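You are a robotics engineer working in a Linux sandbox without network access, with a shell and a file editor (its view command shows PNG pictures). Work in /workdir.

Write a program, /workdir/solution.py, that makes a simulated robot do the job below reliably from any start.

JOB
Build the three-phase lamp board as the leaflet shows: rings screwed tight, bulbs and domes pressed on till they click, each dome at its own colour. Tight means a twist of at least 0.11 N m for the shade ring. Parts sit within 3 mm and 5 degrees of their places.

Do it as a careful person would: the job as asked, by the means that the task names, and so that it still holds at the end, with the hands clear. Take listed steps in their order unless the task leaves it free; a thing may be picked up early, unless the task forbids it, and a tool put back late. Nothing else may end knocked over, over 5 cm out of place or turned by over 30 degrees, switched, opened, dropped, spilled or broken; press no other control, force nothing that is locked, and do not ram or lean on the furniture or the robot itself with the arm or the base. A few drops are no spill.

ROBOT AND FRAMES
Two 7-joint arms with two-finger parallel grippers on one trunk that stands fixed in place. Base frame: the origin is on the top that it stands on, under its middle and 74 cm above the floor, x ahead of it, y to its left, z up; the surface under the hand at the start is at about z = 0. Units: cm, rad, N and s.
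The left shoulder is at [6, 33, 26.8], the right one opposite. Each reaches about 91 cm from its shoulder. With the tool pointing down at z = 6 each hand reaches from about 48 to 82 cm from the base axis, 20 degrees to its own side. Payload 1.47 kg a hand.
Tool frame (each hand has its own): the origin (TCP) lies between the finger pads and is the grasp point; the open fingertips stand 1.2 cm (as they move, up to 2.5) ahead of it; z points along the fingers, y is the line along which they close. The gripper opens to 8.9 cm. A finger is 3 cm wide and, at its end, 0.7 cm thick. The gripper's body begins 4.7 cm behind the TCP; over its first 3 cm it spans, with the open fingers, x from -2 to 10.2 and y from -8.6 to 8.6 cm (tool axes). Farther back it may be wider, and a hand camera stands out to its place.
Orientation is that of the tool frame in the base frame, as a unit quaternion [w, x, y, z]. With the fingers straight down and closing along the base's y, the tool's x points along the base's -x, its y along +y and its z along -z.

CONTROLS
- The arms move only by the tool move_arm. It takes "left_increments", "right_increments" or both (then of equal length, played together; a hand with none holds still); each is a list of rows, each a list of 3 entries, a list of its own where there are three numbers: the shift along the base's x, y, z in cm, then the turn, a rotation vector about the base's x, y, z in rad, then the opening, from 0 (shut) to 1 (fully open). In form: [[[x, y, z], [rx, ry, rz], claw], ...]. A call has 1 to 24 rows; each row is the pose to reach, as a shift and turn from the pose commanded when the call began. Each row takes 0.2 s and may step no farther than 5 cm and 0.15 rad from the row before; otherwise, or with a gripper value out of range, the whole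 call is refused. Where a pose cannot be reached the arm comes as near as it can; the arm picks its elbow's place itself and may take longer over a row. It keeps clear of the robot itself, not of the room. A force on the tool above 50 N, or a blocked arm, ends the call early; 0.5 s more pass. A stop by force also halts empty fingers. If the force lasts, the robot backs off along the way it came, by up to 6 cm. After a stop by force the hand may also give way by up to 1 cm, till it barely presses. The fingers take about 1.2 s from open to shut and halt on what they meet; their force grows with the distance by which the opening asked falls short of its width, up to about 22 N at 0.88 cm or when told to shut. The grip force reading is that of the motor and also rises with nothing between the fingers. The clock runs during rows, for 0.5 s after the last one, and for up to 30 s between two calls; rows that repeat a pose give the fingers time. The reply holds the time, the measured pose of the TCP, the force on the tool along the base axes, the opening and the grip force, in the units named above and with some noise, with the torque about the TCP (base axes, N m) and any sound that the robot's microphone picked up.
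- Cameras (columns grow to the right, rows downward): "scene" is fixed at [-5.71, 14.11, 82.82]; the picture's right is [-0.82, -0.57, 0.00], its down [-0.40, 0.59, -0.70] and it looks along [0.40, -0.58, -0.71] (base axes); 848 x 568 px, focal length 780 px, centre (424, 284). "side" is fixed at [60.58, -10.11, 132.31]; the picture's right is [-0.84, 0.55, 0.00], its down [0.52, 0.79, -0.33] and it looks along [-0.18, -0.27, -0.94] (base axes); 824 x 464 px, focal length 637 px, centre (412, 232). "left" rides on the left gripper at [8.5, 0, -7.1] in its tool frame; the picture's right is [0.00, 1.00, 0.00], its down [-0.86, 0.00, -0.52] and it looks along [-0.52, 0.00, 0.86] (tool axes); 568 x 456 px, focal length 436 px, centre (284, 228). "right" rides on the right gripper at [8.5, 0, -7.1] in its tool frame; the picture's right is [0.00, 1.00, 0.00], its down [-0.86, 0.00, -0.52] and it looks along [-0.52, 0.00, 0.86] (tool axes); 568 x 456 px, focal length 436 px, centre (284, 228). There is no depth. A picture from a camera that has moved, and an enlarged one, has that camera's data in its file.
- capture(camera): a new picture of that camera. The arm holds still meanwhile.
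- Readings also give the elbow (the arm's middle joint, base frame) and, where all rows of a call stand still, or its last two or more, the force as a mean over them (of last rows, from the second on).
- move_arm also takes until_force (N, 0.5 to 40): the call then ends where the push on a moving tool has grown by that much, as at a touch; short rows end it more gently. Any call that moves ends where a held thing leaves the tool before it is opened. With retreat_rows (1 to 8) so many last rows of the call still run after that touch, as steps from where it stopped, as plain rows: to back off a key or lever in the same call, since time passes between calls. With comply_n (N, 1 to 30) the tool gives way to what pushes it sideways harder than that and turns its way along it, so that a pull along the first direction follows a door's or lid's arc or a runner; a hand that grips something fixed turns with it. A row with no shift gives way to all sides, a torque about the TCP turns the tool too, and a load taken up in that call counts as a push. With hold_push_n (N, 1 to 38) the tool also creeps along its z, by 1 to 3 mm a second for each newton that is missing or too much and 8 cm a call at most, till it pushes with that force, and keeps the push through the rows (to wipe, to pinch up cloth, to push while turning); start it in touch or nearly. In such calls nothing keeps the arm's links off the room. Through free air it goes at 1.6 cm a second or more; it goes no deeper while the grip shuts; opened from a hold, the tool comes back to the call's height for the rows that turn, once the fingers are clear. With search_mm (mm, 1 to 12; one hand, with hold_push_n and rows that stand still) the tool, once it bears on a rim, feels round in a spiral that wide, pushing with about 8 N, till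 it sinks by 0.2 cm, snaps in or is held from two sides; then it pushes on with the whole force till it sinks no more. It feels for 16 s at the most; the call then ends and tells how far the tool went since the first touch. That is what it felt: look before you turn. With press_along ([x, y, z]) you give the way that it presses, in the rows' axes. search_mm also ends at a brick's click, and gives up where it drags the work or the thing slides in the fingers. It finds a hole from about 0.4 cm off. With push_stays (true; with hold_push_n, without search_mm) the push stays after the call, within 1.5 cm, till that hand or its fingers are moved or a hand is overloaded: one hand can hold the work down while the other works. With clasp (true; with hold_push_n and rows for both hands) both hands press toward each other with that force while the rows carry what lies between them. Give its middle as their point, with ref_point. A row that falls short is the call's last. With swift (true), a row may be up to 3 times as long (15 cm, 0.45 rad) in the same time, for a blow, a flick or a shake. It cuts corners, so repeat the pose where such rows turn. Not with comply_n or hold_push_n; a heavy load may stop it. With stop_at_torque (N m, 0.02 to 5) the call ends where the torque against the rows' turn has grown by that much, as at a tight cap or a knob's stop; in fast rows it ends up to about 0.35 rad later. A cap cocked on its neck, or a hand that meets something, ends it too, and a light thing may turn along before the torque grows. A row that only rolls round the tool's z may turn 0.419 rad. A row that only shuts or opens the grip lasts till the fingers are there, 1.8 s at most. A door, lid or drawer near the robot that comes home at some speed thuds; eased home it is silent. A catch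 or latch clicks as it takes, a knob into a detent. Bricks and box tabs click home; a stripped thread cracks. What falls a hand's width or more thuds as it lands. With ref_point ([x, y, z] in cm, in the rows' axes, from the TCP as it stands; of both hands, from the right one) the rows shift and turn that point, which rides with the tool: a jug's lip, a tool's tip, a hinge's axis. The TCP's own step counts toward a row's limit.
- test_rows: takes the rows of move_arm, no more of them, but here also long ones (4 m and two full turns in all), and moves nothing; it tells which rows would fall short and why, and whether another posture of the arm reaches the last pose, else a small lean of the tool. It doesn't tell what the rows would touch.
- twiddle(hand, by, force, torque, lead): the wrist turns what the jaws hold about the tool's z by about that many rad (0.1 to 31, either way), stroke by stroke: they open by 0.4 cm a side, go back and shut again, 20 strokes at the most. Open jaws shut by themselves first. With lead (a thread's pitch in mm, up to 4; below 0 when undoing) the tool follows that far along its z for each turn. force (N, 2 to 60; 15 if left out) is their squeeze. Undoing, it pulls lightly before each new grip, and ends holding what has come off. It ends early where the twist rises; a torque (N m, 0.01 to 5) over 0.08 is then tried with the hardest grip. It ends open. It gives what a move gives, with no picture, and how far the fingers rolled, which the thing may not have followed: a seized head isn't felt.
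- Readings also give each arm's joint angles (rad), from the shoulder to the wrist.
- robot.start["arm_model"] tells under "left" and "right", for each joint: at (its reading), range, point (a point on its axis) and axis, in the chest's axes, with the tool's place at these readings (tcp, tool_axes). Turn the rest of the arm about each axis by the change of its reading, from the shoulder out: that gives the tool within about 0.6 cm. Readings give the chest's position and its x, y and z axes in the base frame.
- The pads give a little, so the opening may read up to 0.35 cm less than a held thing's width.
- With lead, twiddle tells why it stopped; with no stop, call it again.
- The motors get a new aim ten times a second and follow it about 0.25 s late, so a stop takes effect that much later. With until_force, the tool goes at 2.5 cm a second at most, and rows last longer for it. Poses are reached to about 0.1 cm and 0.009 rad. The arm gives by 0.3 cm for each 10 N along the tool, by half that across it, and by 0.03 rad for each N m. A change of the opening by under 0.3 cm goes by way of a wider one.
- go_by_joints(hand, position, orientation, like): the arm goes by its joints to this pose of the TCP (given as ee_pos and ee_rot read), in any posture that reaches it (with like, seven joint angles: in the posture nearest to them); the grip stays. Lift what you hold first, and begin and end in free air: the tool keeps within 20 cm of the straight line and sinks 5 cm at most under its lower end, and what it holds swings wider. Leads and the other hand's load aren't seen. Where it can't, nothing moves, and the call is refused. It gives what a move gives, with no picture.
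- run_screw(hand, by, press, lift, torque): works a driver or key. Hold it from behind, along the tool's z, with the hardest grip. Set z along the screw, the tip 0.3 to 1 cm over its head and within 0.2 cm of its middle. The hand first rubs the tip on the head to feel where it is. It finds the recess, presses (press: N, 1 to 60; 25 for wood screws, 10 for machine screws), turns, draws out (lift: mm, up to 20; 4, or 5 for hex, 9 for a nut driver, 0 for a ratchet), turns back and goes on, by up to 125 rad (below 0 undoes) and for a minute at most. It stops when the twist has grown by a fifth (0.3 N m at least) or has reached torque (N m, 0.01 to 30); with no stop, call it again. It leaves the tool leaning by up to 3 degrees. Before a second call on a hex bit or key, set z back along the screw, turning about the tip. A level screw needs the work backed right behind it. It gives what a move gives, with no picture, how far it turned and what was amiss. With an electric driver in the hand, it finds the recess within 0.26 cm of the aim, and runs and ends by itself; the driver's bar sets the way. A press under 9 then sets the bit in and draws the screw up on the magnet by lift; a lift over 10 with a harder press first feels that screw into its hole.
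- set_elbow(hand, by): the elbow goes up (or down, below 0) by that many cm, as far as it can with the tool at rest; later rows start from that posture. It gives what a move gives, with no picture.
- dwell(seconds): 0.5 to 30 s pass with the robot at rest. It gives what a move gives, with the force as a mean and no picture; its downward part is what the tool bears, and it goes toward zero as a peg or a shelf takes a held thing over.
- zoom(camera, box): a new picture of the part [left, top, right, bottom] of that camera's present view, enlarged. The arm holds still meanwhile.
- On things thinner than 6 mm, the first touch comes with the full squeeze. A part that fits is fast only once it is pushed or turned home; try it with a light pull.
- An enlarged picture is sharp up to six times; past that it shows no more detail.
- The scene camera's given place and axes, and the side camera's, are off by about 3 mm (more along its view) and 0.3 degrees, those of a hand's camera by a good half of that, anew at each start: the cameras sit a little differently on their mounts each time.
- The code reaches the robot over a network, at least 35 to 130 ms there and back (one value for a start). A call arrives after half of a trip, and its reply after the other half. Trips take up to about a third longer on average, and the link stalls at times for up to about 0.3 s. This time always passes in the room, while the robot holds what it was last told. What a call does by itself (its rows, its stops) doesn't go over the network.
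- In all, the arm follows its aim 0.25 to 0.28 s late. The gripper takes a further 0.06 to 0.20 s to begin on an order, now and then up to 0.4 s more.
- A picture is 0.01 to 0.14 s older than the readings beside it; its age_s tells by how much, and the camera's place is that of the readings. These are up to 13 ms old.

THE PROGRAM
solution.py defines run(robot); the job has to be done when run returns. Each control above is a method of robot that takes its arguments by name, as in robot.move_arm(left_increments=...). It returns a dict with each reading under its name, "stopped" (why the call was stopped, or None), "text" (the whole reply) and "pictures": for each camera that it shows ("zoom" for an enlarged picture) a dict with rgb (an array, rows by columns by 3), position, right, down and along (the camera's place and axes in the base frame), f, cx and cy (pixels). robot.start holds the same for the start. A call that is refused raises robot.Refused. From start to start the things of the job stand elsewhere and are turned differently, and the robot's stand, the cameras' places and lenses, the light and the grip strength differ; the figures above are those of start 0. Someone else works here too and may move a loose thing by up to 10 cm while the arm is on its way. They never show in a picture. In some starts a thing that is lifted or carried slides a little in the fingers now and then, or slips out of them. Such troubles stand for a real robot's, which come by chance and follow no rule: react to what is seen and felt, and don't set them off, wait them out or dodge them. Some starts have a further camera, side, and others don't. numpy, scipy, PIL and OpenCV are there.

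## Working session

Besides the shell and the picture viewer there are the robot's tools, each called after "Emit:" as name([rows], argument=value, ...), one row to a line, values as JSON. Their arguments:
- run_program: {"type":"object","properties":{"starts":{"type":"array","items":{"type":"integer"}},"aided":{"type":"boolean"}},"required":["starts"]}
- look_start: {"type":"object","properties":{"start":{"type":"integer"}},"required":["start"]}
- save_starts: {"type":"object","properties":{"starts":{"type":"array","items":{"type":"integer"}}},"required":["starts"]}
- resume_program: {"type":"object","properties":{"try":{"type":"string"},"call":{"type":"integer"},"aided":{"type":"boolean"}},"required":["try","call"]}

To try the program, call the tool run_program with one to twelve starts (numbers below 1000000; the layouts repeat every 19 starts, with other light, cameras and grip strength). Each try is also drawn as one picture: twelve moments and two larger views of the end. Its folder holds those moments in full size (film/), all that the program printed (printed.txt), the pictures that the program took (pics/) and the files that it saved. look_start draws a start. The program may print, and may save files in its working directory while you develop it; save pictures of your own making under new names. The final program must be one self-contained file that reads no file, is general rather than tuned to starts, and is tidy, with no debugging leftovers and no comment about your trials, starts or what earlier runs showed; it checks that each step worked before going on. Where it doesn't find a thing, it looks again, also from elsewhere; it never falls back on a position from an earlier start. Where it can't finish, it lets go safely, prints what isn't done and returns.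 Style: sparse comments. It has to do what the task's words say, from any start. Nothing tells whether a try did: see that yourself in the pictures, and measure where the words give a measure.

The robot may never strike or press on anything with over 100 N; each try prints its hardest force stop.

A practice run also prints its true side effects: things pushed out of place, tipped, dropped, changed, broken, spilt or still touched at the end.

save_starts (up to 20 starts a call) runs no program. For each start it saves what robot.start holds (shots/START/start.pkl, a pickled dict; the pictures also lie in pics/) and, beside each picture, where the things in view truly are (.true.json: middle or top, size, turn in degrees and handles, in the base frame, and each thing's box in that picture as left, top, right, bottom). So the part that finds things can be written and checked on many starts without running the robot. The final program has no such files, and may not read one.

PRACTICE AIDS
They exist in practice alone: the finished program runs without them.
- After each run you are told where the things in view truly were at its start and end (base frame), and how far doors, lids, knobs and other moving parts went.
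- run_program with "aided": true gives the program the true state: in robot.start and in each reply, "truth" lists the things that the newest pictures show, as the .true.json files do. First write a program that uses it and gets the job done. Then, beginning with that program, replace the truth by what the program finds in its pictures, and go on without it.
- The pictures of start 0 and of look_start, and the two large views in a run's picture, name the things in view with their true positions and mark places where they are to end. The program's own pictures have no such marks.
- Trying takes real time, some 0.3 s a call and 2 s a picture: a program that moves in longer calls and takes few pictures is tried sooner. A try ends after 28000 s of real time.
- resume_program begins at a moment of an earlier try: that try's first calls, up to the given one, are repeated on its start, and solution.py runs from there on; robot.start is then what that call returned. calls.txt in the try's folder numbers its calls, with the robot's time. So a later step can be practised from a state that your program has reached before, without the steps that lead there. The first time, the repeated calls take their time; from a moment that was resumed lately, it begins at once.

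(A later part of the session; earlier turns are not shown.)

Emit:
run_program(starts=[34,55,100,101,102,103,104,105,106,107,108,109], aided=true)

```text
start 34: the program ran to its end; ended at 871 s after 630 calls; force stops 0; side effects: none; picture: runs/034_start34/film.png
truly, at the start (base frame, cm): lamp board middle [34.7, -30.6, 3.5], turned -90.0 degrees; front plate middle [19.4, -31.3, 1.4], turned -78.0 degrees; guard bow middle [24.6, -49.1, 6.6], turned -2.0 degrees; shade ring middle [7.0, -17.3, 0.6], turned 92.0 degrees; push-in bulb middle [43.3, -15.1, 2.3], turned 67.0 degrees; red lamp dome middle [35.1, -1.8, 2.9], turned -125.0 degrees; shade ring middle [23.5, -9.8, 0.6], turned -86.0 degrees; push-in bulb middle [48.1, -35.0, 2.7], turned -92.0 degrees; yellow lamp dome middle [44.2, 2.0, 2.9], turned -81.0 degrees; shade ring middle [36.5, -12.3, 0.6], turned 71.0 degrees; push-in bulb middle [42.9, -40.5, 2.3], turned 58.0 degrees; blue lamp dome middle [26.4, 0.7, 2.9], turned 99.0 degrees; stock carton middle [10.0, -77.0, 44.0], turned -180.0 degrees; 6 A stock carton lid middle [10.0, -76.3, 47.2], turned to -0.0 degrees (shut 0.0, open 170.0); fuse holder middle [35.5, 7.0, 0.9], turned -87.0 degrees; fan regulator middle [45.0, 14.3, 2.0], turned -90.0 degrees
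truly, at the end (base frame, cm): lamp board middle [35.1, -31.2, 3.5], turned -90.0 degrees; front plate middle [35.1, -31.2, 4.2], turned -90.0 degrees; guard bow middle [35.1, -31.2, 7.7], turned 90.0 degrees; shade ring middle [35.1, -37.2, 5.0], turned 123.0 degrees; push-in bulb middle [35.1, -25.2, 8.0], turned 88.0 degrees; red lamp dome middle [35.1, -25.2, 8.6], turned -140.0 degrees; shade ring middle [35.1, -31.2, 5.0], turned -159.0 degrees; push-in bulb middle [35.1, -37.2, 8.0], turned -91.0 degrees; yellow lamp dome middle [35.1, -31.2, 8.6], turned -166.0 degrees; shade ring middle [35.1, -25.2, 5.0], turned 29.0 degrees; push-in bulb middle [35.1, -31.2, 8.0], turned 55.0 degrees; blue lamp dome middle [35.1, -37.2, 8.6], turned 39.0 degrees
truly, parts that move: 6 A stock carton lid turns from 0 (shut) to 170 (open) degrees: -0 at the start, -0 to -0 on the way, -0 at the end
The lamp board is built.

start 55: the program ran to its end; ended at 1031 s after 677 calls; force stops 0; side effects: none; picture: runs/034_start55/film.png
truly, at the start (base frame, cm): lamp board middle [34.7, -21.6, 3.5], turned -89.0 degrees; front plate middle [23.2, -22.5, 1.4], turned -92.0 degrees; guard bow middle [29.7, -40.8, 6.6], turned 5.0 degrees; shade ring middle [16.6, -3.3, 0.6], turned 106.0 degrees; push-in bulb middle [37.0, -6.2, 2.3], turned 178.0 degrees; red lamp dome middle [33.1, 4.8, 2.9], turned -97.0 degrees; shade ring middle [31.2, -1.9, 0.6], turned 57.0 degrees; push-in bulb middle [42.2, -7.0, 2.3], turned 101.0 degrees; yellow lamp dome middle [51.2, 7.1, 2.9], turned 74.0 degrees; shade ring middle [39.3, 2.6, 0.6], turned -161.0 degrees; push-in bulb middle [47.0, -32.4, 2.3], turned 53.0 degrees; blue lamp dome middle [23.6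, -4.0, 2.9], turned 56.0 degrees; stock carton middle [10.0, -67.0, 44.0], turned -180.0 degrees; 6 A stock carton lid middle [10.0, -66.3, 47.2], turned to -0.0 degrees (shut 0.0, open 170.0); lamp board leaflet middle [63.5, -18.5, 13.3], turned -89.0 degrees; bulb block middle [46.5, -19.5, 0.7], turned -90.0 degrees
truly, at the end (base frame, cm): lamp board middle [34.2, -22.4, 3.5], turned -91.0 degrees; front plate middle [34.3, -22.4, 4.2], turned -91.0 degrees; guard bow middle [34.2, -22.3, 7.7], turned 89.0 degrees; shade ring middle [34.2, -28.4, 5.0], turned 107.0 degrees; push-in bulb middle [34.3, -16.4, 8.0], turned 162.0 degrees; red lamp dome middle [34.3, -16.4, 8.6], turned -113.0 degrees; shade ring middle [34.3, -16.4, 5.0], turned 48.0 degrees; push-in bulb middle [34.2, -28.4, 8.0], turned 115.0 degrees; yellow lamp dome middle [34.2, -22.4, 8.6], turned 14.0 degrees; shade ring middle [34.2, -22.4, 5.0], turned 168.0 degrees; push-in bulb middle [34.2, -22.4, 8.0], turned 55.0 degrees; blue lamp dome middle [34.2, -28.4, 8.6], turned 41.0 degrees; 6 A stock carton lid middle [10.0, -66.3, 47.2], turned to -0.0 degrees (shut 0.0, open 170.0); stock carton middle [10.0, -67.0, 44.0], turned -180.0 degrees
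truly, parts that move: 6 A stock carton lid turns from 0 (shut) to 170 (open) degrees: -0 at the start, -0 to -0 on the way, -0 at the end; 10 A stock carton lid turns from 0 (shut) to 170 (open) degrees: -0 at the start, -0 to -0 on the way, -0 at the end
Trouble: the ring does not go on
The lamp board is built.

start 100: the program ran to its end; ended at 980 s after 671 calls; force stops 0; side effects: none; picture: runs/034_start100/film.png
truly, at the start (base frame, cm): lamp board middle [34.4, -16.3, 3.5], turned -93.0 degrees; front plate middle [21.1, -12.5, 1.4], turned -87.0 degrees; guard bow middle [33.6, -36.7, 6.6], turned 1.0 degrees; shade ring middle [22.8, 5.6, 0.6], turned -119.0 degrees; push-in bulb middle [46.2, -4.8, 2.3], turned 34.0 degrees; red lamp dome middle [43.2, 12.7, 2.9], turned 86.0 degrees; shade ring middle [33.7, 1.1, 0.6], turned -11.0 degrees; push-in bulb middle [45.1, -19.0, 2.7], turned -97.0 degrees; yellow lamp dome middle [53.1, 17.3, 2.9], turned -92.0 degrees; shade ring middle [47.0, 2.2, 0.6], turned 135.0 degrees; push-in bulb middle [44.4, -24.5, 2.7], turned -97.0 degrees; blue lamp dome middle [31.6, 11.9, 2.9], turned -77.0 degrees; bulb block middle [45.1, -19.0, 0.7], turned -97.0 degrees; lamp board leaflet middle [63.4, -14.5, 13.3], turned -90.0 degrees; guard stand middle [33.6, -36.6, 1.8], turned 1.0 degrees; fuse holder middle [35.5, 22.0, 0.9], turned -87.0 degrees
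truly, at the end (base frame, cm): lamp board middle [34.1, -17.2, 3.5], turned -98.0 degrees; front plate middle [34.2, -17.1, 4.2], turned -98.0 degrees; guard bow middle [34.2, -17.1, 7.7], turned 83.0 degrees; shade ring middle [33.4, -23.1, 5.0], turned -124.0 degrees; push-in bulb middle [34.9, -11.2, 8.0], turned 27.0 degrees; red lamp dome middle [34.9, -11.2, 8.6], turned 65.0 degrees; shade ring middle [34.9, -11.2, 5.0], turned -31.0 degrees; push-in bulb middle [34.1, -17.2, 8.0], turned -107.0 degrees; yellow lamp dome middle [34.1, -17.2, 8.6], turned -130.0 degrees; shade ring middle [34.1, -17.2, 5.0], turned 100.0 degrees; push-in bulb middle [33.4, -23.1, 8.0], turned -103.0 degrees; blue lamp dome middle [33.4, -23.1, 8.6], turned -99.0 degrees
The lamp board is built.

start 101: the program ran to its end; ended at 935 s after 649 calls; force stops 0; side effects: none; picture: runs/034_start101/film.png
truly, at the start (base frame, cm): lamp board middle [32.3, -16.8, 3.5], turned -91.0 degrees; front plate middle [15.9, -14.1, 1.4], turned -107.0 degrees; guard bow middle [34.8, -36.5, 6.6], turned 3.0 degrees; shade ring middle [12.8, 6.0, 0.6], turned -120.0 degrees; push-in bulb middle [44.1, -6.8, 2.3], turned -32.0 degrees; red lamp dome middle [23.0, 10.1, 2.9], turned -92.0 degrees; shade ring middle [31.8, 5.2, 0.6], turned 38.0 degrees; push-in bulb middle [44.9, -13.6, 2.3], turned 150.0 degrees; yellow lamp dome middle [33.9, 12.1, 2.9], turned -4.0 degrees; shade ring middle [43.5, 2.8, 0.6], turned -68.0 degrees; push-in bulb middle [41.1, -18.3, 2.7], turned -89.0 degrees; blue lamp dome middle [8.0, 15.3, 2.9], turned -104.0 degrees; fan regulator middle [40.0, 29.3, 2.0], turned -90.0 degrees; fuse holder middle [30.5, 22.0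, 0.9], turned -87.0 degrees; clip-in socket middle [30.5, 29.3, 0.8], turned -93.0 degrees; bulb block middle [41.0, -12.8, 0.7], turned -89.0 degrees
truly, at the end (base frame, cm): lamp board middle [32.5, -17.6, 3.5], turned -93.0 degrees; front plate middle [32.5, -17.6, 4.2], turned -93.0 degrees; guard bow middle [32.5, -17.5, 7.7], turned 87.0 degrees; shade ring middle [32.2, -23.6, 5.0], turned -119.0 degrees; push-in bulb middle [32.2, -23.6, 8.0], turned -50.0 degrees; red lamp dome middle [32.8, -11.6, 8.6], turned -107.0 degrees; shade ring middle [32.8, -11.6, 5.0], turned 6.0 degrees; push-in bulb middle [32.5, -17.6, 8.0], turned 132.0 degrees; yellow lamp dome middle [32.5, -17.6, 8.6], turned -22.0 degrees; shade ring middle [32.5, -17.6, 5.0], turned -99.0 degrees; push-in bulb middle [32.8, -11.6, 8.0], turned -92.0 degrees; blue lamp dome middle [32.2, -23.6, 8.6], turned 58.0 degrees; 6 A stock carton lid middle [5.0, -61.3, 47.2], turned to -0.0 degrees (shut 0.0, open 170.0); stock carton middle [5.0, -62.0, 44.0], turned -180.0 degrees
truly, parts that move: 6 A stock carton lid turns from 0 (shut) to 170 (open) degrees: -0 at the start, -0 to -0 on the way, -0 at the end
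The lamp board is built.

start 102: the program ran to its end; ended at 911 s after 612 calls; force stops 0; side effects: none; picture: runs/034_start102/film.png
truly, at the start (base frame, cm): lamp board middle [35.4, -19.2, 3.5], turned -89.0 degrees; front plate middle [24.4, -18.1, 1.4], turned -88.0 degrees; guard bow middle [36.9, -40.6, 6.6], turned 8.0 degrees; shade ring middle [16.3, -9.3, 0.6], turned 131.0 degrees; push-in bulb middle [44.8, -9.3, 2.3], turned -34.0 degrees; red lamp dome middle [33.4, 11.2, 2.9], turned 39.0 degrees; shade ring middle [21.1, 2.0, 0.6], turned -9.0 degrees; push-in bulb middle [43.5, -14.6, 2.3], turned 172.0 degrees; yellow lamp dome middle [47.2, -1.8, 2.9], turned -38.0 degrees; shade ring middle [34.0, 3.8, 0.6], turned -122.0 degrees; push-in bulb middle [44.3, -32.4, 2.3], turned 1.0 degrees; blue lamp dome middle [9.7, -1.3, 2.9], turned -100.0 degrees; fuse holder middle [35.5, 17.0, 0.9], turned -87.0 degrees; guard stand middle [36.9, -40.6, 1.8], turned 8.0 degrees; fan regulator middle [45.0, 24.3, 2.0], turned -90.0 degrees; lamp board leaflet middle [63.4, -19.5, 13.3], turned -90.0 degrees
truly, at the end (base frame, cm): lamp board middle [35.1, -18.9, 3.5], turned -88.0 degrees; front plate middle [35.1, -18.9, 4.2], turned -88.0 degrees; guard bow middle [35.1, -18.9, 7.7], turned 92.0 degrees; shade ring middle [35.1, -18.9, 5.0], turned 47.0 degrees; push-in bulb middle [35.1, -18.9, 8.0], turned -31.0 degrees; red lamp dome middle [34.9, -12.9, 8.6], turned 9.0 degrees; shade ring middle [35.4, -24.9, 5.0], turned -93.0 degrees; push-in bulb middle [34.9, -12.9, 8.0], turned -171.0 degrees; yellow lamp dome middle [35.1, -18.9, 8.6], turned -50.0 degrees; shade ring middle [34.9, -12.9, 5.0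], turned -147.0 degrees; push-in bulb middle [35.4, -24.9, 8.0], turned 2.0 degrees; blue lamp dome middle [35.4, -24.9, 8.6], turned -24.0 degrees; 6 A stock carton lid middle [10.0, -66.3, 47.2], turned to -0.0 degrees (shut 0.0, open 170.0); stock carton middle [10.0, -67.0, 44.0], turned -180.0 degrees
truly, parts that move: 6 A stock carton lid turns from 0 (shut) to 170 (open) degrees: -0 at the start, -0 to -0 on the way, -0 at the end
Trouble: the ring cannot be reached
The lamp board is built.

start 103: the program ran to its end; ended at 869 s after 615 calls; force stops 0; side effects: none; picture: runs/034_start103/film.png
truly, at the start (base frame, cm): lamp board middle [34.6, -21.2, 3.5], turned -93.0 degrees; front plate middle [20.7, -18.5, 1.4], turned -82.0 degrees; guard bow middle [32.7, -38.6, 6.6], turned -3.0 degrees; shade ring middle [23.1, 1.8, 0.6], turned -177.0 degrees; push-in bulb middle [51.0, -16.7, 2.3], turned 12.0 degrees; red lamp dome middle [35.0, 9.8, 2.9], turned 34.0 degrees; shade ring middle [37.6, -2.5, 0.6], turned 170.0 degrees; push-in bulb middle [43.1, -21.1, 2.3], turned -68.0 degrees; yellow lamp dome middle [45.0, 9.7, 2.9], turned 37.0 degrees; shade ring middle [47.7, -0.9, 0.6], turned 2.0 degrees; push-in bulb middle [46.6, -28.8, 2.3], turned -32.0 degrees; blue lamp dome middle [13.1, 5.6, 2.9], turned -107.0 degrees; fuse holder middle [35.5, 17.0, 0.9], turned -87.0 degrees; bulb block middle [45.6, -15.7, 0.7], turned -84.0 degrees; lamp board leaflet middle [63.4, -19.5, 13.3], turned -90.0 degrees; guard stand middle [32.7, -38.6, 1.8], turned -3.0 degrees
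truly, at the end (base frame, cm): lamp board middle [35.0, -21.6, 3.5], turned -92.0 degrees; front plate middle [35.0, -21.6, 4.2], turned -92.0 degrees; guard bow middle [34.8, -21.6, 7.7], turned 88.0 degrees; shade ring middle [34.8, -27.6, 5.0], turned 137.0 degrees; push-in bulb middle [34.8, -27.6, 8.0], turned -4.0 degrees; red lamp dome middle [35.2, -15.6, 8.6], turned 3.0 degrees; shade ring middle [35.2, -15.6, 5.0], turned 155.0 degrees; push-in bulb middle [35.2, -15.6, 8.0], turned -71.0 degrees; yellow lamp dome middle [35.0, -21.6, 8.6], turned 19.0 degrees; shade ring middle [35.0, -21.6, 5.0], turned -42.0 degrees; push-in bulb middle [35.0, -21.6, 8.0], turned -19.0 degrees; blue lamp dome middle [34.8, -27.6, 8.6], turned -125.0 degrees; stock carton middle [10.0, -67.0, 44.0], turned -180.0 degrees
The lamp board is built.

start 104: the program ran to its end; ended at 998 s after 689 calls; force stops 0; side effects: none; picture: runs/034_start104/film.png
truly, at the start (base frame, cm): lamp board middle [34.6, -23.3, 3.5], turned -88.0 degrees; front plate middle [20.7, -28.7, 1.4], turned -75.0 degrees; guard bow middle [38.7, -45.0, 6.6], turned 0.0 degrees; shade ring middle [24.0, -7.9, 0.6], turned -96.0 degrees; push-in bulb middle [43.2, -18.4, 2.3], turned -98.0 degrees; red lamp dome middle [35.1, -1.3, 2.9], turned 83.0 degrees; shade ring middle [34.6, -7.1, 0.6], turned -95.0 degrees; push-in bulb middle [44.5, -23.1, 2.3], turned -153.0 degrees; yellow lamp dome middle [34.2, 6.0, 2.9], turned 126.0 degrees; shade ring middle [48.7, -6.3, 0.6], turned -59.0 degrees; push-in bulb middle [41.0, -39.3, 2.3], turned -113.0 degrees; blue lamp dome middle [17.8, -9.1, 2.9], turned 63.0 degrees; fuse holder middle [35.5, 12.0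, 0.9], turned -87.0 degrees; fan regulator middle [45.0, 19.3, 2.0], turned -90.0 degrees; guard stand middle [38.7, -45.0, 1.8], turned 0.0 degrees; clip-in socket middle [35.5, 19.3, 0.8], turned -93.0 degrees
truly, at the end (base frame, cm): lamp board middle [34.8, -24.0, 3.5], turned -82.0 degrees; front plate middle [34.8, -23.9, 4.2], turned -81.0 degrees; guard bow middle [34.8, -24.0, 7.7], turned 98.0 degrees; shade ring middle [34.8, -24.0, 5.0], turned -128.0 degrees; push-in bulb middle [33.9, -18.0, 8.0], turned -106.0 degrees; red lamp dome middle [33.9, -18.0, 8.6], turned 60.0 degrees; shade ring middle [33.9, -18.0, 5.0], turned -113.0 degrees; push-in bulb middle [34.8, -24.0, 8.0], turned -161.0 degrees; yellow lamp dome middle [34.8, -24.0, 8.6], turned 146.0 degrees; shade ring middle [35.6, -29.9, 5.0], turned -97.0 degrees; push-in bulb middle [35.6, -29.9, 8.0], turned -44.0 degrees; blue lamp dome middle [35.6, -29.9, 8.6], turned 86.0 degrees; stock carton middle [10.0, -72.0, 44.0], turned -180.0 degrees
truly, parts that move: 6 A stock carton lid turns from 0 (shut) to 170 (open) degrees: -0 at the start, -0 to -0 on the way, -0 at the end
The lamp board is built.

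start 105: the program ran to its end; ended at 981 s after 679 calls; force stops 0; side effects: none; picture: runs/034_start105/film.png
truly, at the start (base frame, cm): lamp board middle [35.7, -18.7, 3.5], turned -98.0 degrees; front plate middle [23.7, -18.8, 1.4], turned -94.0 degrees; guard bow middle [25.9, -38.1, 6.6], turned -16.0 degrees; shade ring middle [22.2, 0.9, 0.6], turned -81.0 degrees; push-in bulb middle [49.5, -11.3, 2.3], turned -74.0 degrees; red lamp dome middle [25.2, 11.3, 2.9], turned 150.0 degrees; shade ring middle [31.0, -2.9, 0.6], turned -91.0 degrees; push-in bulb middle [50.1, -19.3, 2.3], turned -7.0 degrees; yellow lamp dome middle [45.7, 8.5, 2.9], turned 55.0 degrees; shade ring middle [46.4, -3.2, 0.6], turned 148.0 degrees; push-in bulb middle [49.4, -25.4, 2.3], turned -66.0 degrees; blue lamp dome middle [29.5, 5.3, 2.9], turned 18.0 degrees; lamp board leaflet middle [62.9, -18.8, 13.3], turned -91.0 degrees; guard stand middle [25.9, -38.1, 1.8], turned -16.0 degrees; bulb block middle [46.5, -19.5, 0.7], turned -90.0 degrees; fuse holder middle [35.5, 17.0, 0.9], turned -87.0 degrees
truly, at the end (base frame, cm): lamp board middle [35.8, -18.9, 3.5], turned -98.0 degrees; front plate middle [35.8, -19.0, 4.2], turned -98.0 degrees; guard bow middle [35.9, -18.9, 7.7], turned 82.0 degrees; shade ring middle [34.9, -24.9, 5.0], turned -155.0 degrees; push-in bulb middle [36.6, -13.0, 8.0], turned -67.0 degrees; red lamp dome middle [36.6, -13.0, 8.6], turned 112.0 degrees; shade ring middle [36.6, -13.0, 5.0], turned -125.0 degrees; push-in bulb middle [35.8, -18.9, 8.0], turned 1.0 degrees; yellow lamp dome middle [35.8, -18.9, 8.6], turned 34.0 degrees; shade ring middle [35.8, -18.9, 5.0], turned 128.0 degrees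; push-in bulb middle [34.9, -24.9, 8.0], turned -44.0 degrees; blue lamp dome middle [34.9, -24.9, 8.6], turned -65.0 degrees
Trouble: the ring is not where it was
The lamp board is built.

start 106: the program ran to its end; ended at 923 s after 658 calls; force stops 0; side effects: none; picture: runs/034_start106/film.png
truly, at the start (base frame, cm): lamp board middle [31.4, -19.5, 3.5], turned -90.0 degrees; front plate middle [20.5, -15.5, 1.4], turned -95.0 degrees; guard bow middle [30.9, -38.1, 6.6], turned -2.0 degrees; shade ring middle [18.1, 1.6, 0.6], turned -165.0 degrees; push-in bulb middle [29.4, -4.8, 2.3], turned -156.0 degrees; red lamp dome middle [26.5, 6.0, 2.9], turned 120.0 degrees; shade ring middle [36.5, 1.4, 0.6], turned -163.0 degrees; push-in bulb middle [42.8, -17.7, 2.7], turned -92.0 degrees; yellow lamp dome middle [48.2, 11.2, 2.9], turned 82.0 degrees; shade ring middle [42.9, -2.3, 0.6], turned -10.0 degrees; push-in bulb middle [41.0, -28.8, 2.3], turned 8.0 degrees; blue lamp dome middle [9.2, -1.0, 2.9], turned 41.0 degrees; guard stand middle [30.9, -38.1, 1.8], turned -2.0 degrees; fuse holder middle [30.5, 17.0, 0.9], turned -87.0 degrees; lamp board leaflet middle [57.2, -15.0, 13.3], turned -90.0 degrees; fan regulator middle [40.0, 24.3, 2.0], turned -90.0 degrees
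truly, at the end (base frame, cm): lamp board middle [31.7, -20.2, 3.5], turned -90.0 degrees; front plate middle [31.7, -20.2, 4.2], turned -89.0 degrees; guard bow middle [31.6, -20.1, 7.7], turned 90.0 degrees; shade ring middle [31.7, -26.2, 5.0], turned -179.0 degrees; push-in bulb middle [31.7, -14.2, 8.0], turned -154.0 degrees; red lamp dome middle [31.7, -14.2, 8.6], turned 91.0 degrees; shade ring middle [31.7, -14.2, 5.0], turned 171.0 degrees; push-in bulb middle [31.7, -20.2, 8.0], turned -107.0 degrees; yellow lamp dome middle [31.7, -20.2, 8.6], turned 38.0 degrees; shade ring middle [31.7, -20.2, 5.0], turned -34.0 degrees; push-in bulb middle [31.7, -26.2, 8.0], turned 24.0 degrees; blue lamp dome middle [31.7, -26.2, 8.6], turned 11.0 degrees; stock carton middle [5.0, -67.0, 44.0], turned -180.0 degrees
The lamp board is built.

start 107: the program ran to its end; ended at 895 s after 626 calls; force stops 0; side effects: none; picture: runs/034_start107/film.png
truly, at the start (base frame, cm): lamp board middle [34.6, -18.4, 3.5], turned -88.0 degrees; front plate middle [20.8, -16.8, 1.4], turned -105.0 degrees; guard bow middle [35.7, -37.5, 6.6], turned -7.0 degrees; shade ring middle [22.3, 2.9, 0.6], turned 116.0 degrees; push-in bulb middle [44.7, -5.4, 2.3], turned 64.0 degrees; red lamp dome middle [47.9, 2.7, 2.9], turned 81.0 degrees; shade ring middle [30.4, -0.6, 0.6], turned 87.0 degrees; push-in bulb middle [44.1, -27.7, 2.3], turned 111.0 degrees; yellow lamp dome middle [47.4, 12.8, 2.9], turned 136.0 degrees; shade ring middle [41.2, 0.2, 0.6], turned -90.0 degrees; push-in bulb middle [48.7, -29.5, 2.3], turned -29.0 degrees; blue lamp dome middle [32.1, 7.7, 2.9], turned 55.0 degrees; bulb block middle [46.4, -20.8, 0.7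], turned -85.0 degrees; guard stand middle [35.7, -37.5, 1.8], turned -7.0 degrees; fuse holder middle [35.5, 17.0, 0.9], turned -87.0 degrees; lamp board leaflet middle [63.0, -21.9, 13.3], turned -92.0 degrees
truly, at the end (base frame, cm): lamp board middle [35.4, -18.9, 3.5], turned -89.0 degrees; front plate middle [35.4, -18.9, 4.2], turned -89.0 degrees; guard bow middle [35.2, -18.9, 7.7], turned 91.0 degrees; shade ring middle [35.5, -24.9, 5.0], turned 102.0 degrees; push-in bulb middle [35.3, -12.9, 8.0], turned 49.0 degrees; red lamp dome middle [35.3, -12.9, 8.6], turned 82.0 degrees; shade ring middle [35.3, -12.9, 5.0], turned 76.0 degrees; push-in bulb middle [35.4, -18.9, 8.0], turned 127.0 degrees; yellow lamp dome middle [35.4, -18.9, 8.6], turned 121.0 degrees; shade ring middle [35.4, -18.9, 5.0], turned -115.0 degrees; push-in bulb middle [35.5, -24.9, 8.0], turned -29.0 degrees; blue lamp dome middle [35.5, -24.9, 8.6], turned 11.0 degrees; 6 A stock carton lid middle [10.0, -66.3, 47.2], turned to -0.0 degrees (shut 0.0, open 170.0); stock carton middle [10.0, -67.0, 44.0], turned -180.0 degrees
truly, parts that move: 6 A stock carton lid turns from 0 (shut) to 170 (open) degrees: -0 at the start, -0 to -0 on the way, -0 at the end
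The lamp board is built.

start 108: the program ran to its end; ended at 916 s after 634 calls; force stops 0; side effects: none; picture: runs/034_start108/film.png
truly, at the start (base frame, cm): lamp board middle [31.7, -14.3, 3.5], turned -98.0 degrees; front plate middle [15.1, -16.0, 1.4], turned -125.0 degrees; guard bow middle [28.9, -33.7, 6.6], turned 6.0 degrees; shade ring middle [11.1, 2.6, 0.6], turned -28.0 degrees; push-in bulb middle [42.6, 0.2, 2.3], turned 100.0 degrees; red lamp dome middle [27.1, 10.0, 2.9], turned 92.0 degrees; shade ring middle [25.2, 4.0, 0.6], turned 94.0 degrees; push-in bulb middle [45.0, -12.4, 2.3], turned 5.0 degrees; yellow lamp dome middle [40.4, 11.2, 2.9], turned 13.0 degrees; shade ring middle [34.6, 2.9, 0.6], turned -17.0 degrees; push-in bulb middle [42.4, -25.2, 2.3], turned 83.0 degrees; blue lamp dome middle [10.7, 9.7, 2.9], turned 49.0 degrees; guard stand middle [28.8, -33.7, 1.8], turned 6.0 degrees; lamp board leaflet middle [57.9, -14.2, 13.3], turned -90.0 degrees; bulb block middle [41.5, -14.5, 0.7], turned -90.0 degrees; fuse holder middle [30.5, 22.0, 0.9], turned -87.0 degrees
truly, at the end (base frame, cm): lamp board middle [31.4, -14.8, 3.5], turned -97.0 degrees; front plate middle [31.3, -14.7, 4.2], turned -97.0 degrees; guard bow middle [31.4, -14.8, 7.7], turned 83.0 degrees; shade ring middle [30.7, -20.8, 5.0], turned 41.0 degrees; push-in bulb middle [32.1, -8.9, 8.0], turned 81.0 degrees; red lamp dome middle [32.1, -8.9, 8.6], turned 85.0 degrees; shade ring middle [31.4, -14.8, 5.0], turned 74.0 degrees; push-in bulb middle [31.4, -14.8, 8.0], turned -3.0 degrees; yellow lamp dome middle [31.4, -14.8, 8.6], turned -25.0 degrees; shade ring middle [32.1, -8.9, 5.0], turned -36.0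 degrees; push-in bulb middle [30.7, -20.8, 8.0], turned 76.0 degrees; blue lamp dome middle [30.7, -20.8, 8.6], turned 63.0 degrees
The lamp board is built.

start 109: the program ran to its end; ended at 877 s after 593 calls; force stops 0; side effects: none; picture: runs/034_start109/film.png
truly, at the start (base frame, cm): lamp board middle [29.9, -12.3, 3.5], turned -85.0 degrees; front plate middle [14.5, -15.4, 1.4], turned -104.0 degrees; guard bow middle [28.9, -34.3, 6.6], turned -14.0 degrees; shade ring middle [19.2, 6.3, 0.6], turned 45.0 degrees; push-in bulb middle [41.5, -9.0, 2.7], turned -90.0 degrees; red lamp dome middle [35.2, 7.7, 2.9], turned -119.0 degrees; shade ring middle [28.3, 6.3, 0.6], turned 93.0 degrees; push-in bulb middle [45.2, -20.1, 2.3], turned 174.0 degrees; yellow lamp dome middle [43.8, 11.3, 2.9], turned -130.0 degrees; shade ring middle [43.8, -1.0, 0.6], turned 115.0 degrees; push-in bulb middle [44.3, -26.8, 2.3], turned -55.0 degrees; blue lamp dome middle [23.9, 15.7, 2.9], turned 23.0 degrees; fuse holder middle [30.5, 22.0, 0.9], turned -87.0 degrees; fan regulator middle [40.0, 29.3, 2.0], turned -90.0 degrees; bulb block middle [41.5, -14.5, 0.7], turned -90.0 degrees; lamp board leaflet middle [58.4, -14.6, 13.3], turned -91.0 degrees
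truly, at the end (base frame, cm): lamp board middle [30.5, -12.2, 3.5], turned -85.0 degrees; front plate middle [30.5, -12.2, 4.2], turned -85.0 degrees; guard bow middle [30.7, -12.1, 7.7], turned -85.0 degrees; shade ring middle [31.0, -18.2, 5.0], turned 36.0 degrees; push-in bulb middle [30.0, -6.2, 8.0], turned -100.0 degrees; red lamp dome middle [30.0, -6.2, 8.6], turned -129.0 degrees; shade ring middle [30.0, -6.2, 5.0], turned 70.0 degrees; push-in bulb middle [30.5, -12.2, 8.0], turned 165.0 degrees; yellow lamp dome middle [30.5, -12.2, 8.6], turned -96.0 degrees; shade ring middle [30.5, -12.2, 5.0], turned 76.0 degrees; push-in bulb middle [31.0, -18.2, 8.0], turned -170.0 degrees; blue lamp dome middle [31.0, -18.2, 8.6], turned 12.0 degrees; 6 A stock carton lid middle [5.0, -61.3, 47.2], turned to -0.0 degrees (shut 0.0, open 170.0); stock carton middle [5.0, -62.0, 44.0], turned -180.0 degrees
truly, parts that move: 6 A stock carton lid turns from 0 (shut) to 170 (open) degrees: -0 at the start, -0 to -0 on the way, -0 at the end
The lamp board is built.
```

```bash
cd /workdir && grep -H -E "TROUBLE|FAILED|MISSING|refused|posture|thud|NoWay|EXCEPTION" runs/034_*/log.txt | cut -c1-220; echo; for r in runs/034_*; do echo $r $(grep "  check" $r/log.txt | tail -1 | cut -c1-200); done
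```

```text
runs/034_start101/log.txt:[66 112s]   board FAILED [1.   0.03 1.   0.97] board [ 32.31 -16.87   0.  ] yaw -91.2 tilt 0.0 | err [ 0.01 -0.07 -0.  ] yaw -91.0 tilt 0
runs/034_start101/log.txt:[72 121s]   board FAILED [1.   0.03 1.   0.97] board [ 32.29 -16.88   0.  ] yaw -91.2 tilt 0.0 | err [-0.01 -0.08 -0.  ] yaw -91.0 tilt 0
runs/034_start101/log.txt:[460 704s]   refine FAILED [0.01 1.   0.   0.48] reddome [23.01 10.08  0.  ] yaw 0.0 tilt 0.0 | err [-2.39 -8.12 -0.05] yaw -87.0 tilt 0 BIGERR
runs/034_start102/log.txt:[155 256s]   refine FAILED [0.03 1.   1.   0.26] ring [16.29 -9.27  0.  ] yaw 0.0 tilt 0.0 | err [-0.21  9.83  0.  ] yaw 132.0 tilt 0 BIGERR
runs/034_start102/log.txt:[155 256s] TROUBLE the ring cannot be reached
runs/034_start104/log.txt:[57 103s]    test_rows left hand would fall short: row 6 (row 6: the arm would meet the robot's body; short by 1.6 cm and 0.0 rad; no clear posture reaches the last pose from here; it does with 
runs/034_start104/log.txt:[59 108s]    test_rows left hand would fall short: row 7 (row 7: the arm would meet the robot's body; short by 1.7 cm and 0.0 rad; no clear posture reaches the last pose from here; it does with 
runs/034_start104/log.txt:[61 112s]    test_rows left hand would fall short: row 6 (row 6: the arm would meet the robot's body; short by 1.7 cm and 0.0 rad; no clear posture reaches the last pose from here; it does with 
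runs/034_start104/log.txt:[61 112s]   NoWay ('left', 0, 0, 0, 1.0)
runs/034_start105/log.txt:[243 407s]   refine FAILED [0.01 1.   1.   0.3 ] ring [22.21  0.95  0.  ] yaw 0.0 tilt 0.0 | err [3.51 6.35 0.  ] yaw -78.0 tilt 0 BIGERR
runs/034_start105/log.txt:[251 419s]   refine FAILED [0.63 0.48 0.6  0.07] ring [24.88 12.74  0.  ] yaw 0.0 tilt 0.0 | err [ 6.18 18.14  0.  ] yaw -78.0 tilt 0 BIGERR
runs/034_start105/log.txt:[255 423s]   refine FAILED [0.94 0.25 0.   0.09] ring [25.21  9.24  0.  ] yaw 0.0 tilt 0.0 | err [ 6.51 14.64  0.  ] yaw -78.0 tilt 0 BIGERR
runs/034_start105/log.txt:[255 423s] TROUBLE the ring is not where it was
runs/034_start105/log.txt:[273 445s]   stock MISSING  stand 1
runs/034_start105/log.txt:[273 445s]   stock MISSING  bow 1
runs/034_start106/log.txt:[68 113s]   board FAILED [0.66 0.36 1.   0.04] board [ 31.42 -19.52   0.  ] yaw -90.4 tilt 0.0 | err [ 0.02 -0.02 -0.  ] yaw -90.0 tilt 0
runs/034_start107/log.txt:[264 431s]   refine FAILED [0.01 1.   1.   0.38] ring [22.36  2.86  0.  ] yaw 0.0 tilt 0.0 | err [-1.44  8.56  0.  ] yaw 115.0 tilt 0 BIGERR
runs/034_start109/log.txt:[495 775s]    posture right [ 0.74  0.02  0.11  1.8   0.08  1.31 -0.1 ] [ 0.43  0.03  0.42  1.79  0.07  1.32 -0.09] [-0.7  -0.56  0.43  1.43  0.33  2.23 -0.14] [ 1.22  0.21  0.    1.93  0.    1.
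runs/034_start34/log.txt:[268 424s]    refused right [ 0.66 -0.54 -0.01  2.73 -0.12  1.32 -0.17] it found no way there; nothing moved
runs/034_start34/log.txt:[268 424s]    posture right [ 0.66 -0.54 -0.01  2.73 -0.12  1.32 -0.17] [ 1.13 -0.72 -0.04  2.83  0.24  1.46 -2.63] [ 1.13 -0.72 -0.04  2.83  0.24  1.46 -2.63] [ 0.19 -0.36  0.01  2.62 -0.48  1.1
runs/034_start55/log.txt:[144 251s] TROUBLE the ring does not go on

runs/034_start100 [647 976s] check 0.9 0.56 1.0 0.19 [-0.05 -0.04] bow [ 34.09 -17.09 1.45] yaw -97.6 tilt 0.2 | err [-0.09 0.01 -0.1 ] yaw 83.0 tilt 0
runs/034_start101 [622 932s] check 0.9 0.55 1.0 0.2 [-0.07 -0.02] bow [ 32.52 -17.6 1.45] yaw -93.1 tilt 0.2 | err [ 0.03 -0.09 -0.1 ] yaw 87.0 tilt 0
runs/034_start102 [586 908s] check 0.91 0.56 1.0 0.2 [-0.07 -0.04] bow [ 35.18 -18.87 1.44] yaw -88.4 tilt 0.1 | err [ 0.09 0.04 -0.11] yaw 92.0 tilt 0
runs/034_start103 [591 866s] check 0.88 0.56 1.0 0.19 [-0.03 -0.01] bow [ 34.96 -21.55 1.48] yaw -91.8 tilt 1.6 | err [-0.01 0.06 -0.07] yaw 88.0 tilt 2
runs/034_start104 [662 995s] check 0.91 0.57 1.0 0.19 [ 0.04 -0.08] bow [ 34.81 -23.84 1.48] yaw -82.4 tilt 0.3 | err [ 0.02 0.13 -0.07] yaw 98.0 tilt 0
runs/034_start105 [650 977s] check 0.91 0.57 1.0 0.19 [0.01 0.01] bow [ 35.76 -18.88 1.51] yaw -97.9 tilt 1.2 | err [-0.01 -0. -0.05] yaw 82.0 tilt 1
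runs/034_start106 [633 920s] check 0.86 0.57 1.0 0.22 [-0.07 -0.07] bow [ 31.72 -20.13 1.43] yaw -89.8 tilt 1.4 | err [-0.03 -0.03 -0.12] yaw 90.0 tilt 2
runs/034_start107 [600 892s] check 0.86 0.56 1.0 0.2 [-0.02 -0.04] bow [ 35.43 -18.87 1.47] yaw -89.2 tilt 1.6 | err [ 0.06 0.02 -0.08] yaw 91.0 tilt 2
runs/034_start108 [609 911s] check 0.9 0.68 1.0 0.2 [-0.18 -0.06] bow [ 31.4 -14.8 1.38] yaw -97.1 tilt 0.4 | err [-0.01 0.04 -0.17] yaw 83.0 tilt 0
runs/034_start109 [568 872s] check 0.91 0.68 1.0 0.21 [-0.02 -0. ] bow [ 30.52 -12.18 1.49] yaw -85.5 tilt 1.8 | err [ 0.01 -0.06 -0.07] yaw -85.0 tilt 2
runs/034_start34 [605 867s] check 0.92 0.57 1.0 0.19 [-0.04 -0.03] bow [ 35.07 -31.17 1.47] yaw -90.3 tilt 0.1 | err [-0.02 0.03 -0.08] yaw 90.0 tilt 0
runs/034_start55 [652 1027s] check 0.93 0.68 1.0 0.2 [-0.01 0.03] bow [ 34.23 -22.36 1.51] yaw -90.7 tilt 0.1 | err [ 0.03 -0.05 -0.04] yaw 89.0 tilt 0
```

View /workdir/runs/034_start109/film.png

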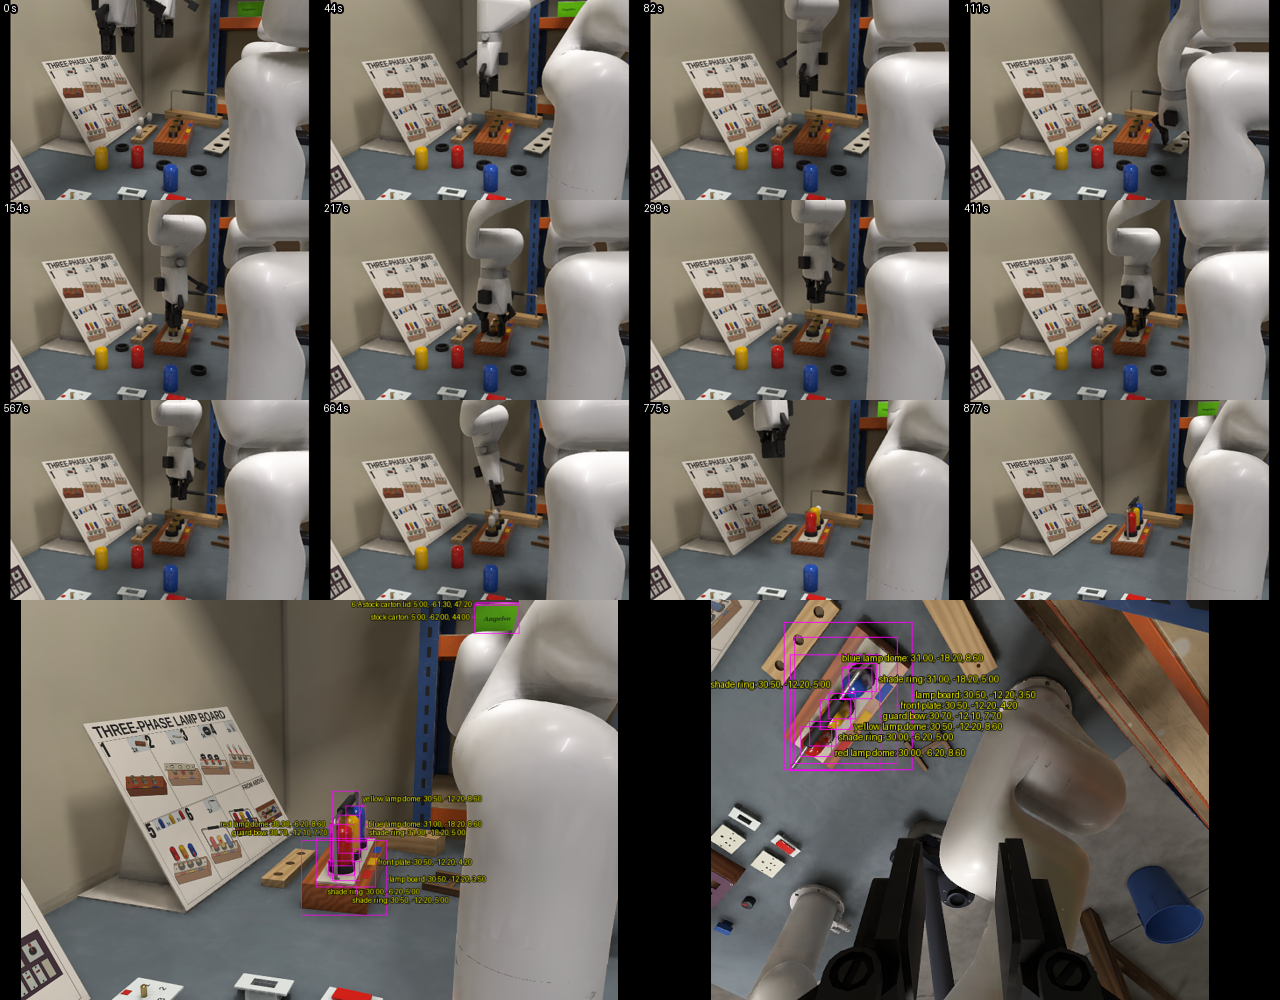

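```bash
cd /workdir && for r in 103 109 108; do echo == $r; awk '/STEP fit \(.bow/{p=1} p' runs/034_start$r/log.txt | grep -v "side look" | tail -16 | cut -c1-210; done
```

```text
== 103
[554 817s]   refine [0.95 0.59 1.   0.06] bow [ 32.72 -38.62   0.45] yaw 177.3 tilt 0.0 | err [ 0.02 -0.02  0.  ] yaw -3.0 tilt 0
[557 820s]   confirm [0.96 0.39 0.91 0.03] [0.04 0.02 0.  ] bow [ 32.75 -38.59   0.45] yaw 177.2 tilt 0.0 | err [ 0.05  0.01 -0.  ] yaw -3.0 tilt 0
[559 824s]     grip [ 0.01 -0.06 -0.03] F=[0.5, -0.3, -0.2] Mz=-0.04 w=1.35 z=13.52
[565 830s]   board [1.   0.43 1.   0.05] moved [-0.04 -0.02  0.  ] board [ 34.95 -21.57   0.  ] yaw -91.8 tilt 0.0 | err [-0.05  0.03 -0.  ] yaw -92.0 tilt 0
[565 830s]   hold False 0.81 0.34 [0.01 0.02 0.04] [ 0.   -0.02  0.02] bow [ 34.94 -21.56  13.17] yaw 88.2 tilt 0.2 | err [0.06 0.05 0.02] yaw 88.0 tilt 1
[568 834s]   board [1.   0.39 1.   0.04] moved [0.01 0.01 0.  ] board [ 34.97 -21.56   0.  ] yaw -91.8 tilt 0.0 | err [-0.03  0.04 -0.  ] yaw -92.0 tilt 0
[581 852s]   hold True 0.89 0.35 [-0.01 -0.13 -0.02] [0.6  0.05 0.08] bow [ 34.89 -21.48   5.77] yaw 88.1 tilt 0.4 | err [ 0.03 -0.01  0.02] yaw 88.0 tilt 0
[582 854s]     lower [ 0.1  -0.05  3.77] F=[-0.4, -0.2, -1.7] Mz=0.03 w=1.35 z=18.36
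[583 855s]     lower [ 0.01 -0.02  3.36] F=[-0.4, -0.1, -1.4] Mz=0.0 w=1.35 z=17.95
[584 856s]     lower [-0.01  0.04  3.07] F=[0.8, 0.2, -1.6] Mz=0.03 w=1.35 z=17.66
[585 857s]     lower [-0.09 -0.06  2.73] F=[0.2, 0.5, -2.1] Mz=-0.1 w=1.35 z=17.32
[586 861s]     lower [0.04 0.04 0.04] F=[0.0, -0.3, 1.4] Mz=0.03 w=1.35 z=14.63
[586 861s]     insert [0.04 0.04 0.04] F=[0.0, -0.3, 1.4] Mz=0.03 w=1.35 z=14.63
[591 866s]   board [1.   0.43 1.   0.05] moved [-0.01  0.01  0.  ] board [ 34.96 -21.55   0.  ] yaw -91.8 tilt 0.0 | err [-0.04  0.05 -0.  ] yaw -92.0 tilt 0
[591 866s]   check 0.88 0.56 1.0 0.19 [-0.03 -0.01] bow [ 34.96 -21.55   1.48] yaw -91.8 tilt 1.6 | err [-0.01  0.06 -0.07] yaw 88.0 tilt 2
[591 866s] STEP leave ()
== 109
[532 823s]   refine [0.92 0.7  1.   0.06] bow [ 28.89 -34.32   0.45] yaw 165.5 tilt 0.0 | err [-0.01 -0.02  0.  ] yaw -14.0 tilt 0
[535 826s]   confirm [0.89 0.53 1.   0.03] [-0.03 -0.03  0.  ] bow [ 28.86 -34.34   0.45] yaw 165.6 tilt 0.0 | err [-0.04 -0.04  0.  ] yaw -14.0 tilt 0
[537 830s]     grip [ 0.06  0.03 -0.03] F=[-0.2, 0.1, 0.2] Mz=0.01 w=1.4 z=13.68
[544 841s]   board [1.   0.5  1.   0.04] moved [ 0.01 -0.04  0.  ] board [ 30.55 -12.16   0.  ] yaw -85.5 tilt 0.0 | err [ 0.05  0.04 -0.  ] yaw -85.0 tilt 0
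[544 841s]   hold False 0.92 0.28 [-0.01 -0.    0.05] [ 0.04 -0.01  0.05] bow [ 30.53 -12.1   13.19] yaw 94.1 tilt 0.1 | err [0.03 0.01 0.04] yaw -86.0 tilt 0
[547 844s]   board [0.96 0.38 1.   0.04] moved [-0.01  0.03  0.  ] board [ 30.53 -12.13   0.  ] yaw -85.4 tilt 0.0 | err [ 0.03  0.07 -0.  ] yaw -85.0 tilt 0
[558 858s]   hold True 0.91 0.3 [ 0.03  0.07 -0.03] [-0.27  0.07  0.12] bow [ 30.58 -12.11   5.7 ] yaw 94.6 tilt 0.2 | err [ 0.06 -0.02  0.05] yaw -85.0 tilt 0
[559 860s]     lower [ 0.02 -0.01  3.78] F=[0.1, -0.4, -1.7] Mz=0.01 w=1.4 z=18.53
[560 861s]     lower [ 0.01 -0.01  3.47] F=[0.4, 0.0, -0.6] Mz=0.03 w=1.4 z=18.22
[561 862s]     lower [-0.01  0.01  3.01] F=[0.0, 0.5, -0.8] Mz=0.01 w=1.4 z=17.76
[562 863s]     lower [ 0.04 -0.02  2.84] F=[0.4, 0.0, -1.2] Mz=-0.01 w=1.4 z=17.59
[563 867s]     lower [ 0.08 -0.02  0.01] F=[0.4, -0.9, -0.1] Mz=-0.01 w=1.4 z=14.76
[563 867s]     insert [ 0.08 -0.02  0.01] F=[0.4, -0.9, -0.1] Mz=-0.01 w=1.4 z=14.76
[568 872s]   board [1.   0.54 1.   0.04] moved [-0.01 -0.05  0.  ] board [ 30.52 -12.18   0.  ] yaw -85.5 tilt 0.0 | err [ 0.02  0.02 -0.  ] yaw -85.0 tilt 0
[568 872s]   check 0.91 0.68 1.0 0.21 [-0.02 -0.  ] bow [ 30.52 -12.18   1.49] yaw -85.5 tilt 1.8 | err [ 0.01 -0.06 -0.07] yaw -85.0 tilt 2
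[568 872s] STEP leave ()
== 108
[564 852s]   refine [0.93 0.7  1.   0.08] bow [ 28.8  -33.69   0.45] yaw 5.6 tilt 0.0 | err [-0.1   0.01 -0.  ] yaw 6.0 tilt 0
[567 855s]   confirm [0.88 0.53 1.   0.05] [ 0.03 -0.01  0.  ] bow [ 28.83 -33.69   0.45] yaw 5.9 tilt 0.0 | err [-0.07  0.01 -0.  ] yaw 6.0 tilt 0
[570 860s]     grip [0.03 0.09 0.04] F=[-0.9, -0.3, -1.1] Mz=-0.01 w=1.38 z=13.75
[577 868s]   board [1.   0.5  1.   0.04] moved [-0.04 -0.03  0.  ] board [ 31.35 -14.81   0.  ] yaw -97.2 tilt 0.0 | err [-0.05 -0.01 -0.  ] yaw -97.0 tilt 0
[577 868s]   hold False 0.83 0.29 [-0.02  0.05 -0.01] [-0.02 -0.01  0.08] bow [ 31.31 -14.75  13.21] yaw -97.1 tilt 0.2 | err [-0.07  0.04  0.06] yaw 83.0 tilt 0
[581 872s]   board [1.   0.38 1.   0.05] moved [0. 0. 0.] board [ 31.35 -14.81   0.  ] yaw -97.2 tilt 0.0 | err [-0.05 -0.01 -0.  ] yaw -97.0 tilt 0
[595 894s]   hold True 0.85 0.36 [ 0.06 -0.17  0.  ] [ 0.72 -0.01  0.25] bow [ 31.54 -14.88   5.67] yaw -97.2 tilt 0.6 | err [-0.03 -0.07  0.02] yaw 83.0 tilt 0
[600 899s]     lower [ 0.01 -0.02  3.82] F=[-0.2, 0.2, -0.8] Mz=-0.01 w=1.38 z=18.6
[601 900s]     lower [-0.   -0.01  3.34] F=[-0.1, 0.0, -1.7] Mz=0.0 w=1.38 z=18.12
[602 901s]     lower [ 0.02 -0.02  3.14] F=[0.1, 0.3, -0.8] Mz=-0.01 w=1.38 z=17.92
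[603 902s]     lower [ 0.03 -0.04  2.69] F=[0.1, 0.3, -1.3] Mz=0.03 w=1.38 z=17.47
[604 906s]     lower [-0.03  0.04  0.09] F=[-0.1, -1.1, 0.8] Mz=0.0 w=1.38 z=14.87
[604 906s]     insert [-0.03  0.04  0.09] F=[-0.1, -1.1, 0.8] Mz=0.0 w=1.38 z=14.87
[609 911s]   board [1.   0.55 0.88 0.04] moved [ 0.05 -0.01  0.  ] board [ 31.4  -14.82   0.  ] yaw -97.2 tilt 0.0 | err [-0.   -0.02 -0.  ] yaw -97.0 tilt 0
[609 911s]   check 0.9 0.68 1.0 0.2 [-0.18 -0.06] bow [ 31.4  -14.8    1.38] yaw -97.1 tilt 0.4 | err [-0.01  0.04 -0.17] yaw 83.0 tilt 0
[609 911s] STEP leave ()
```

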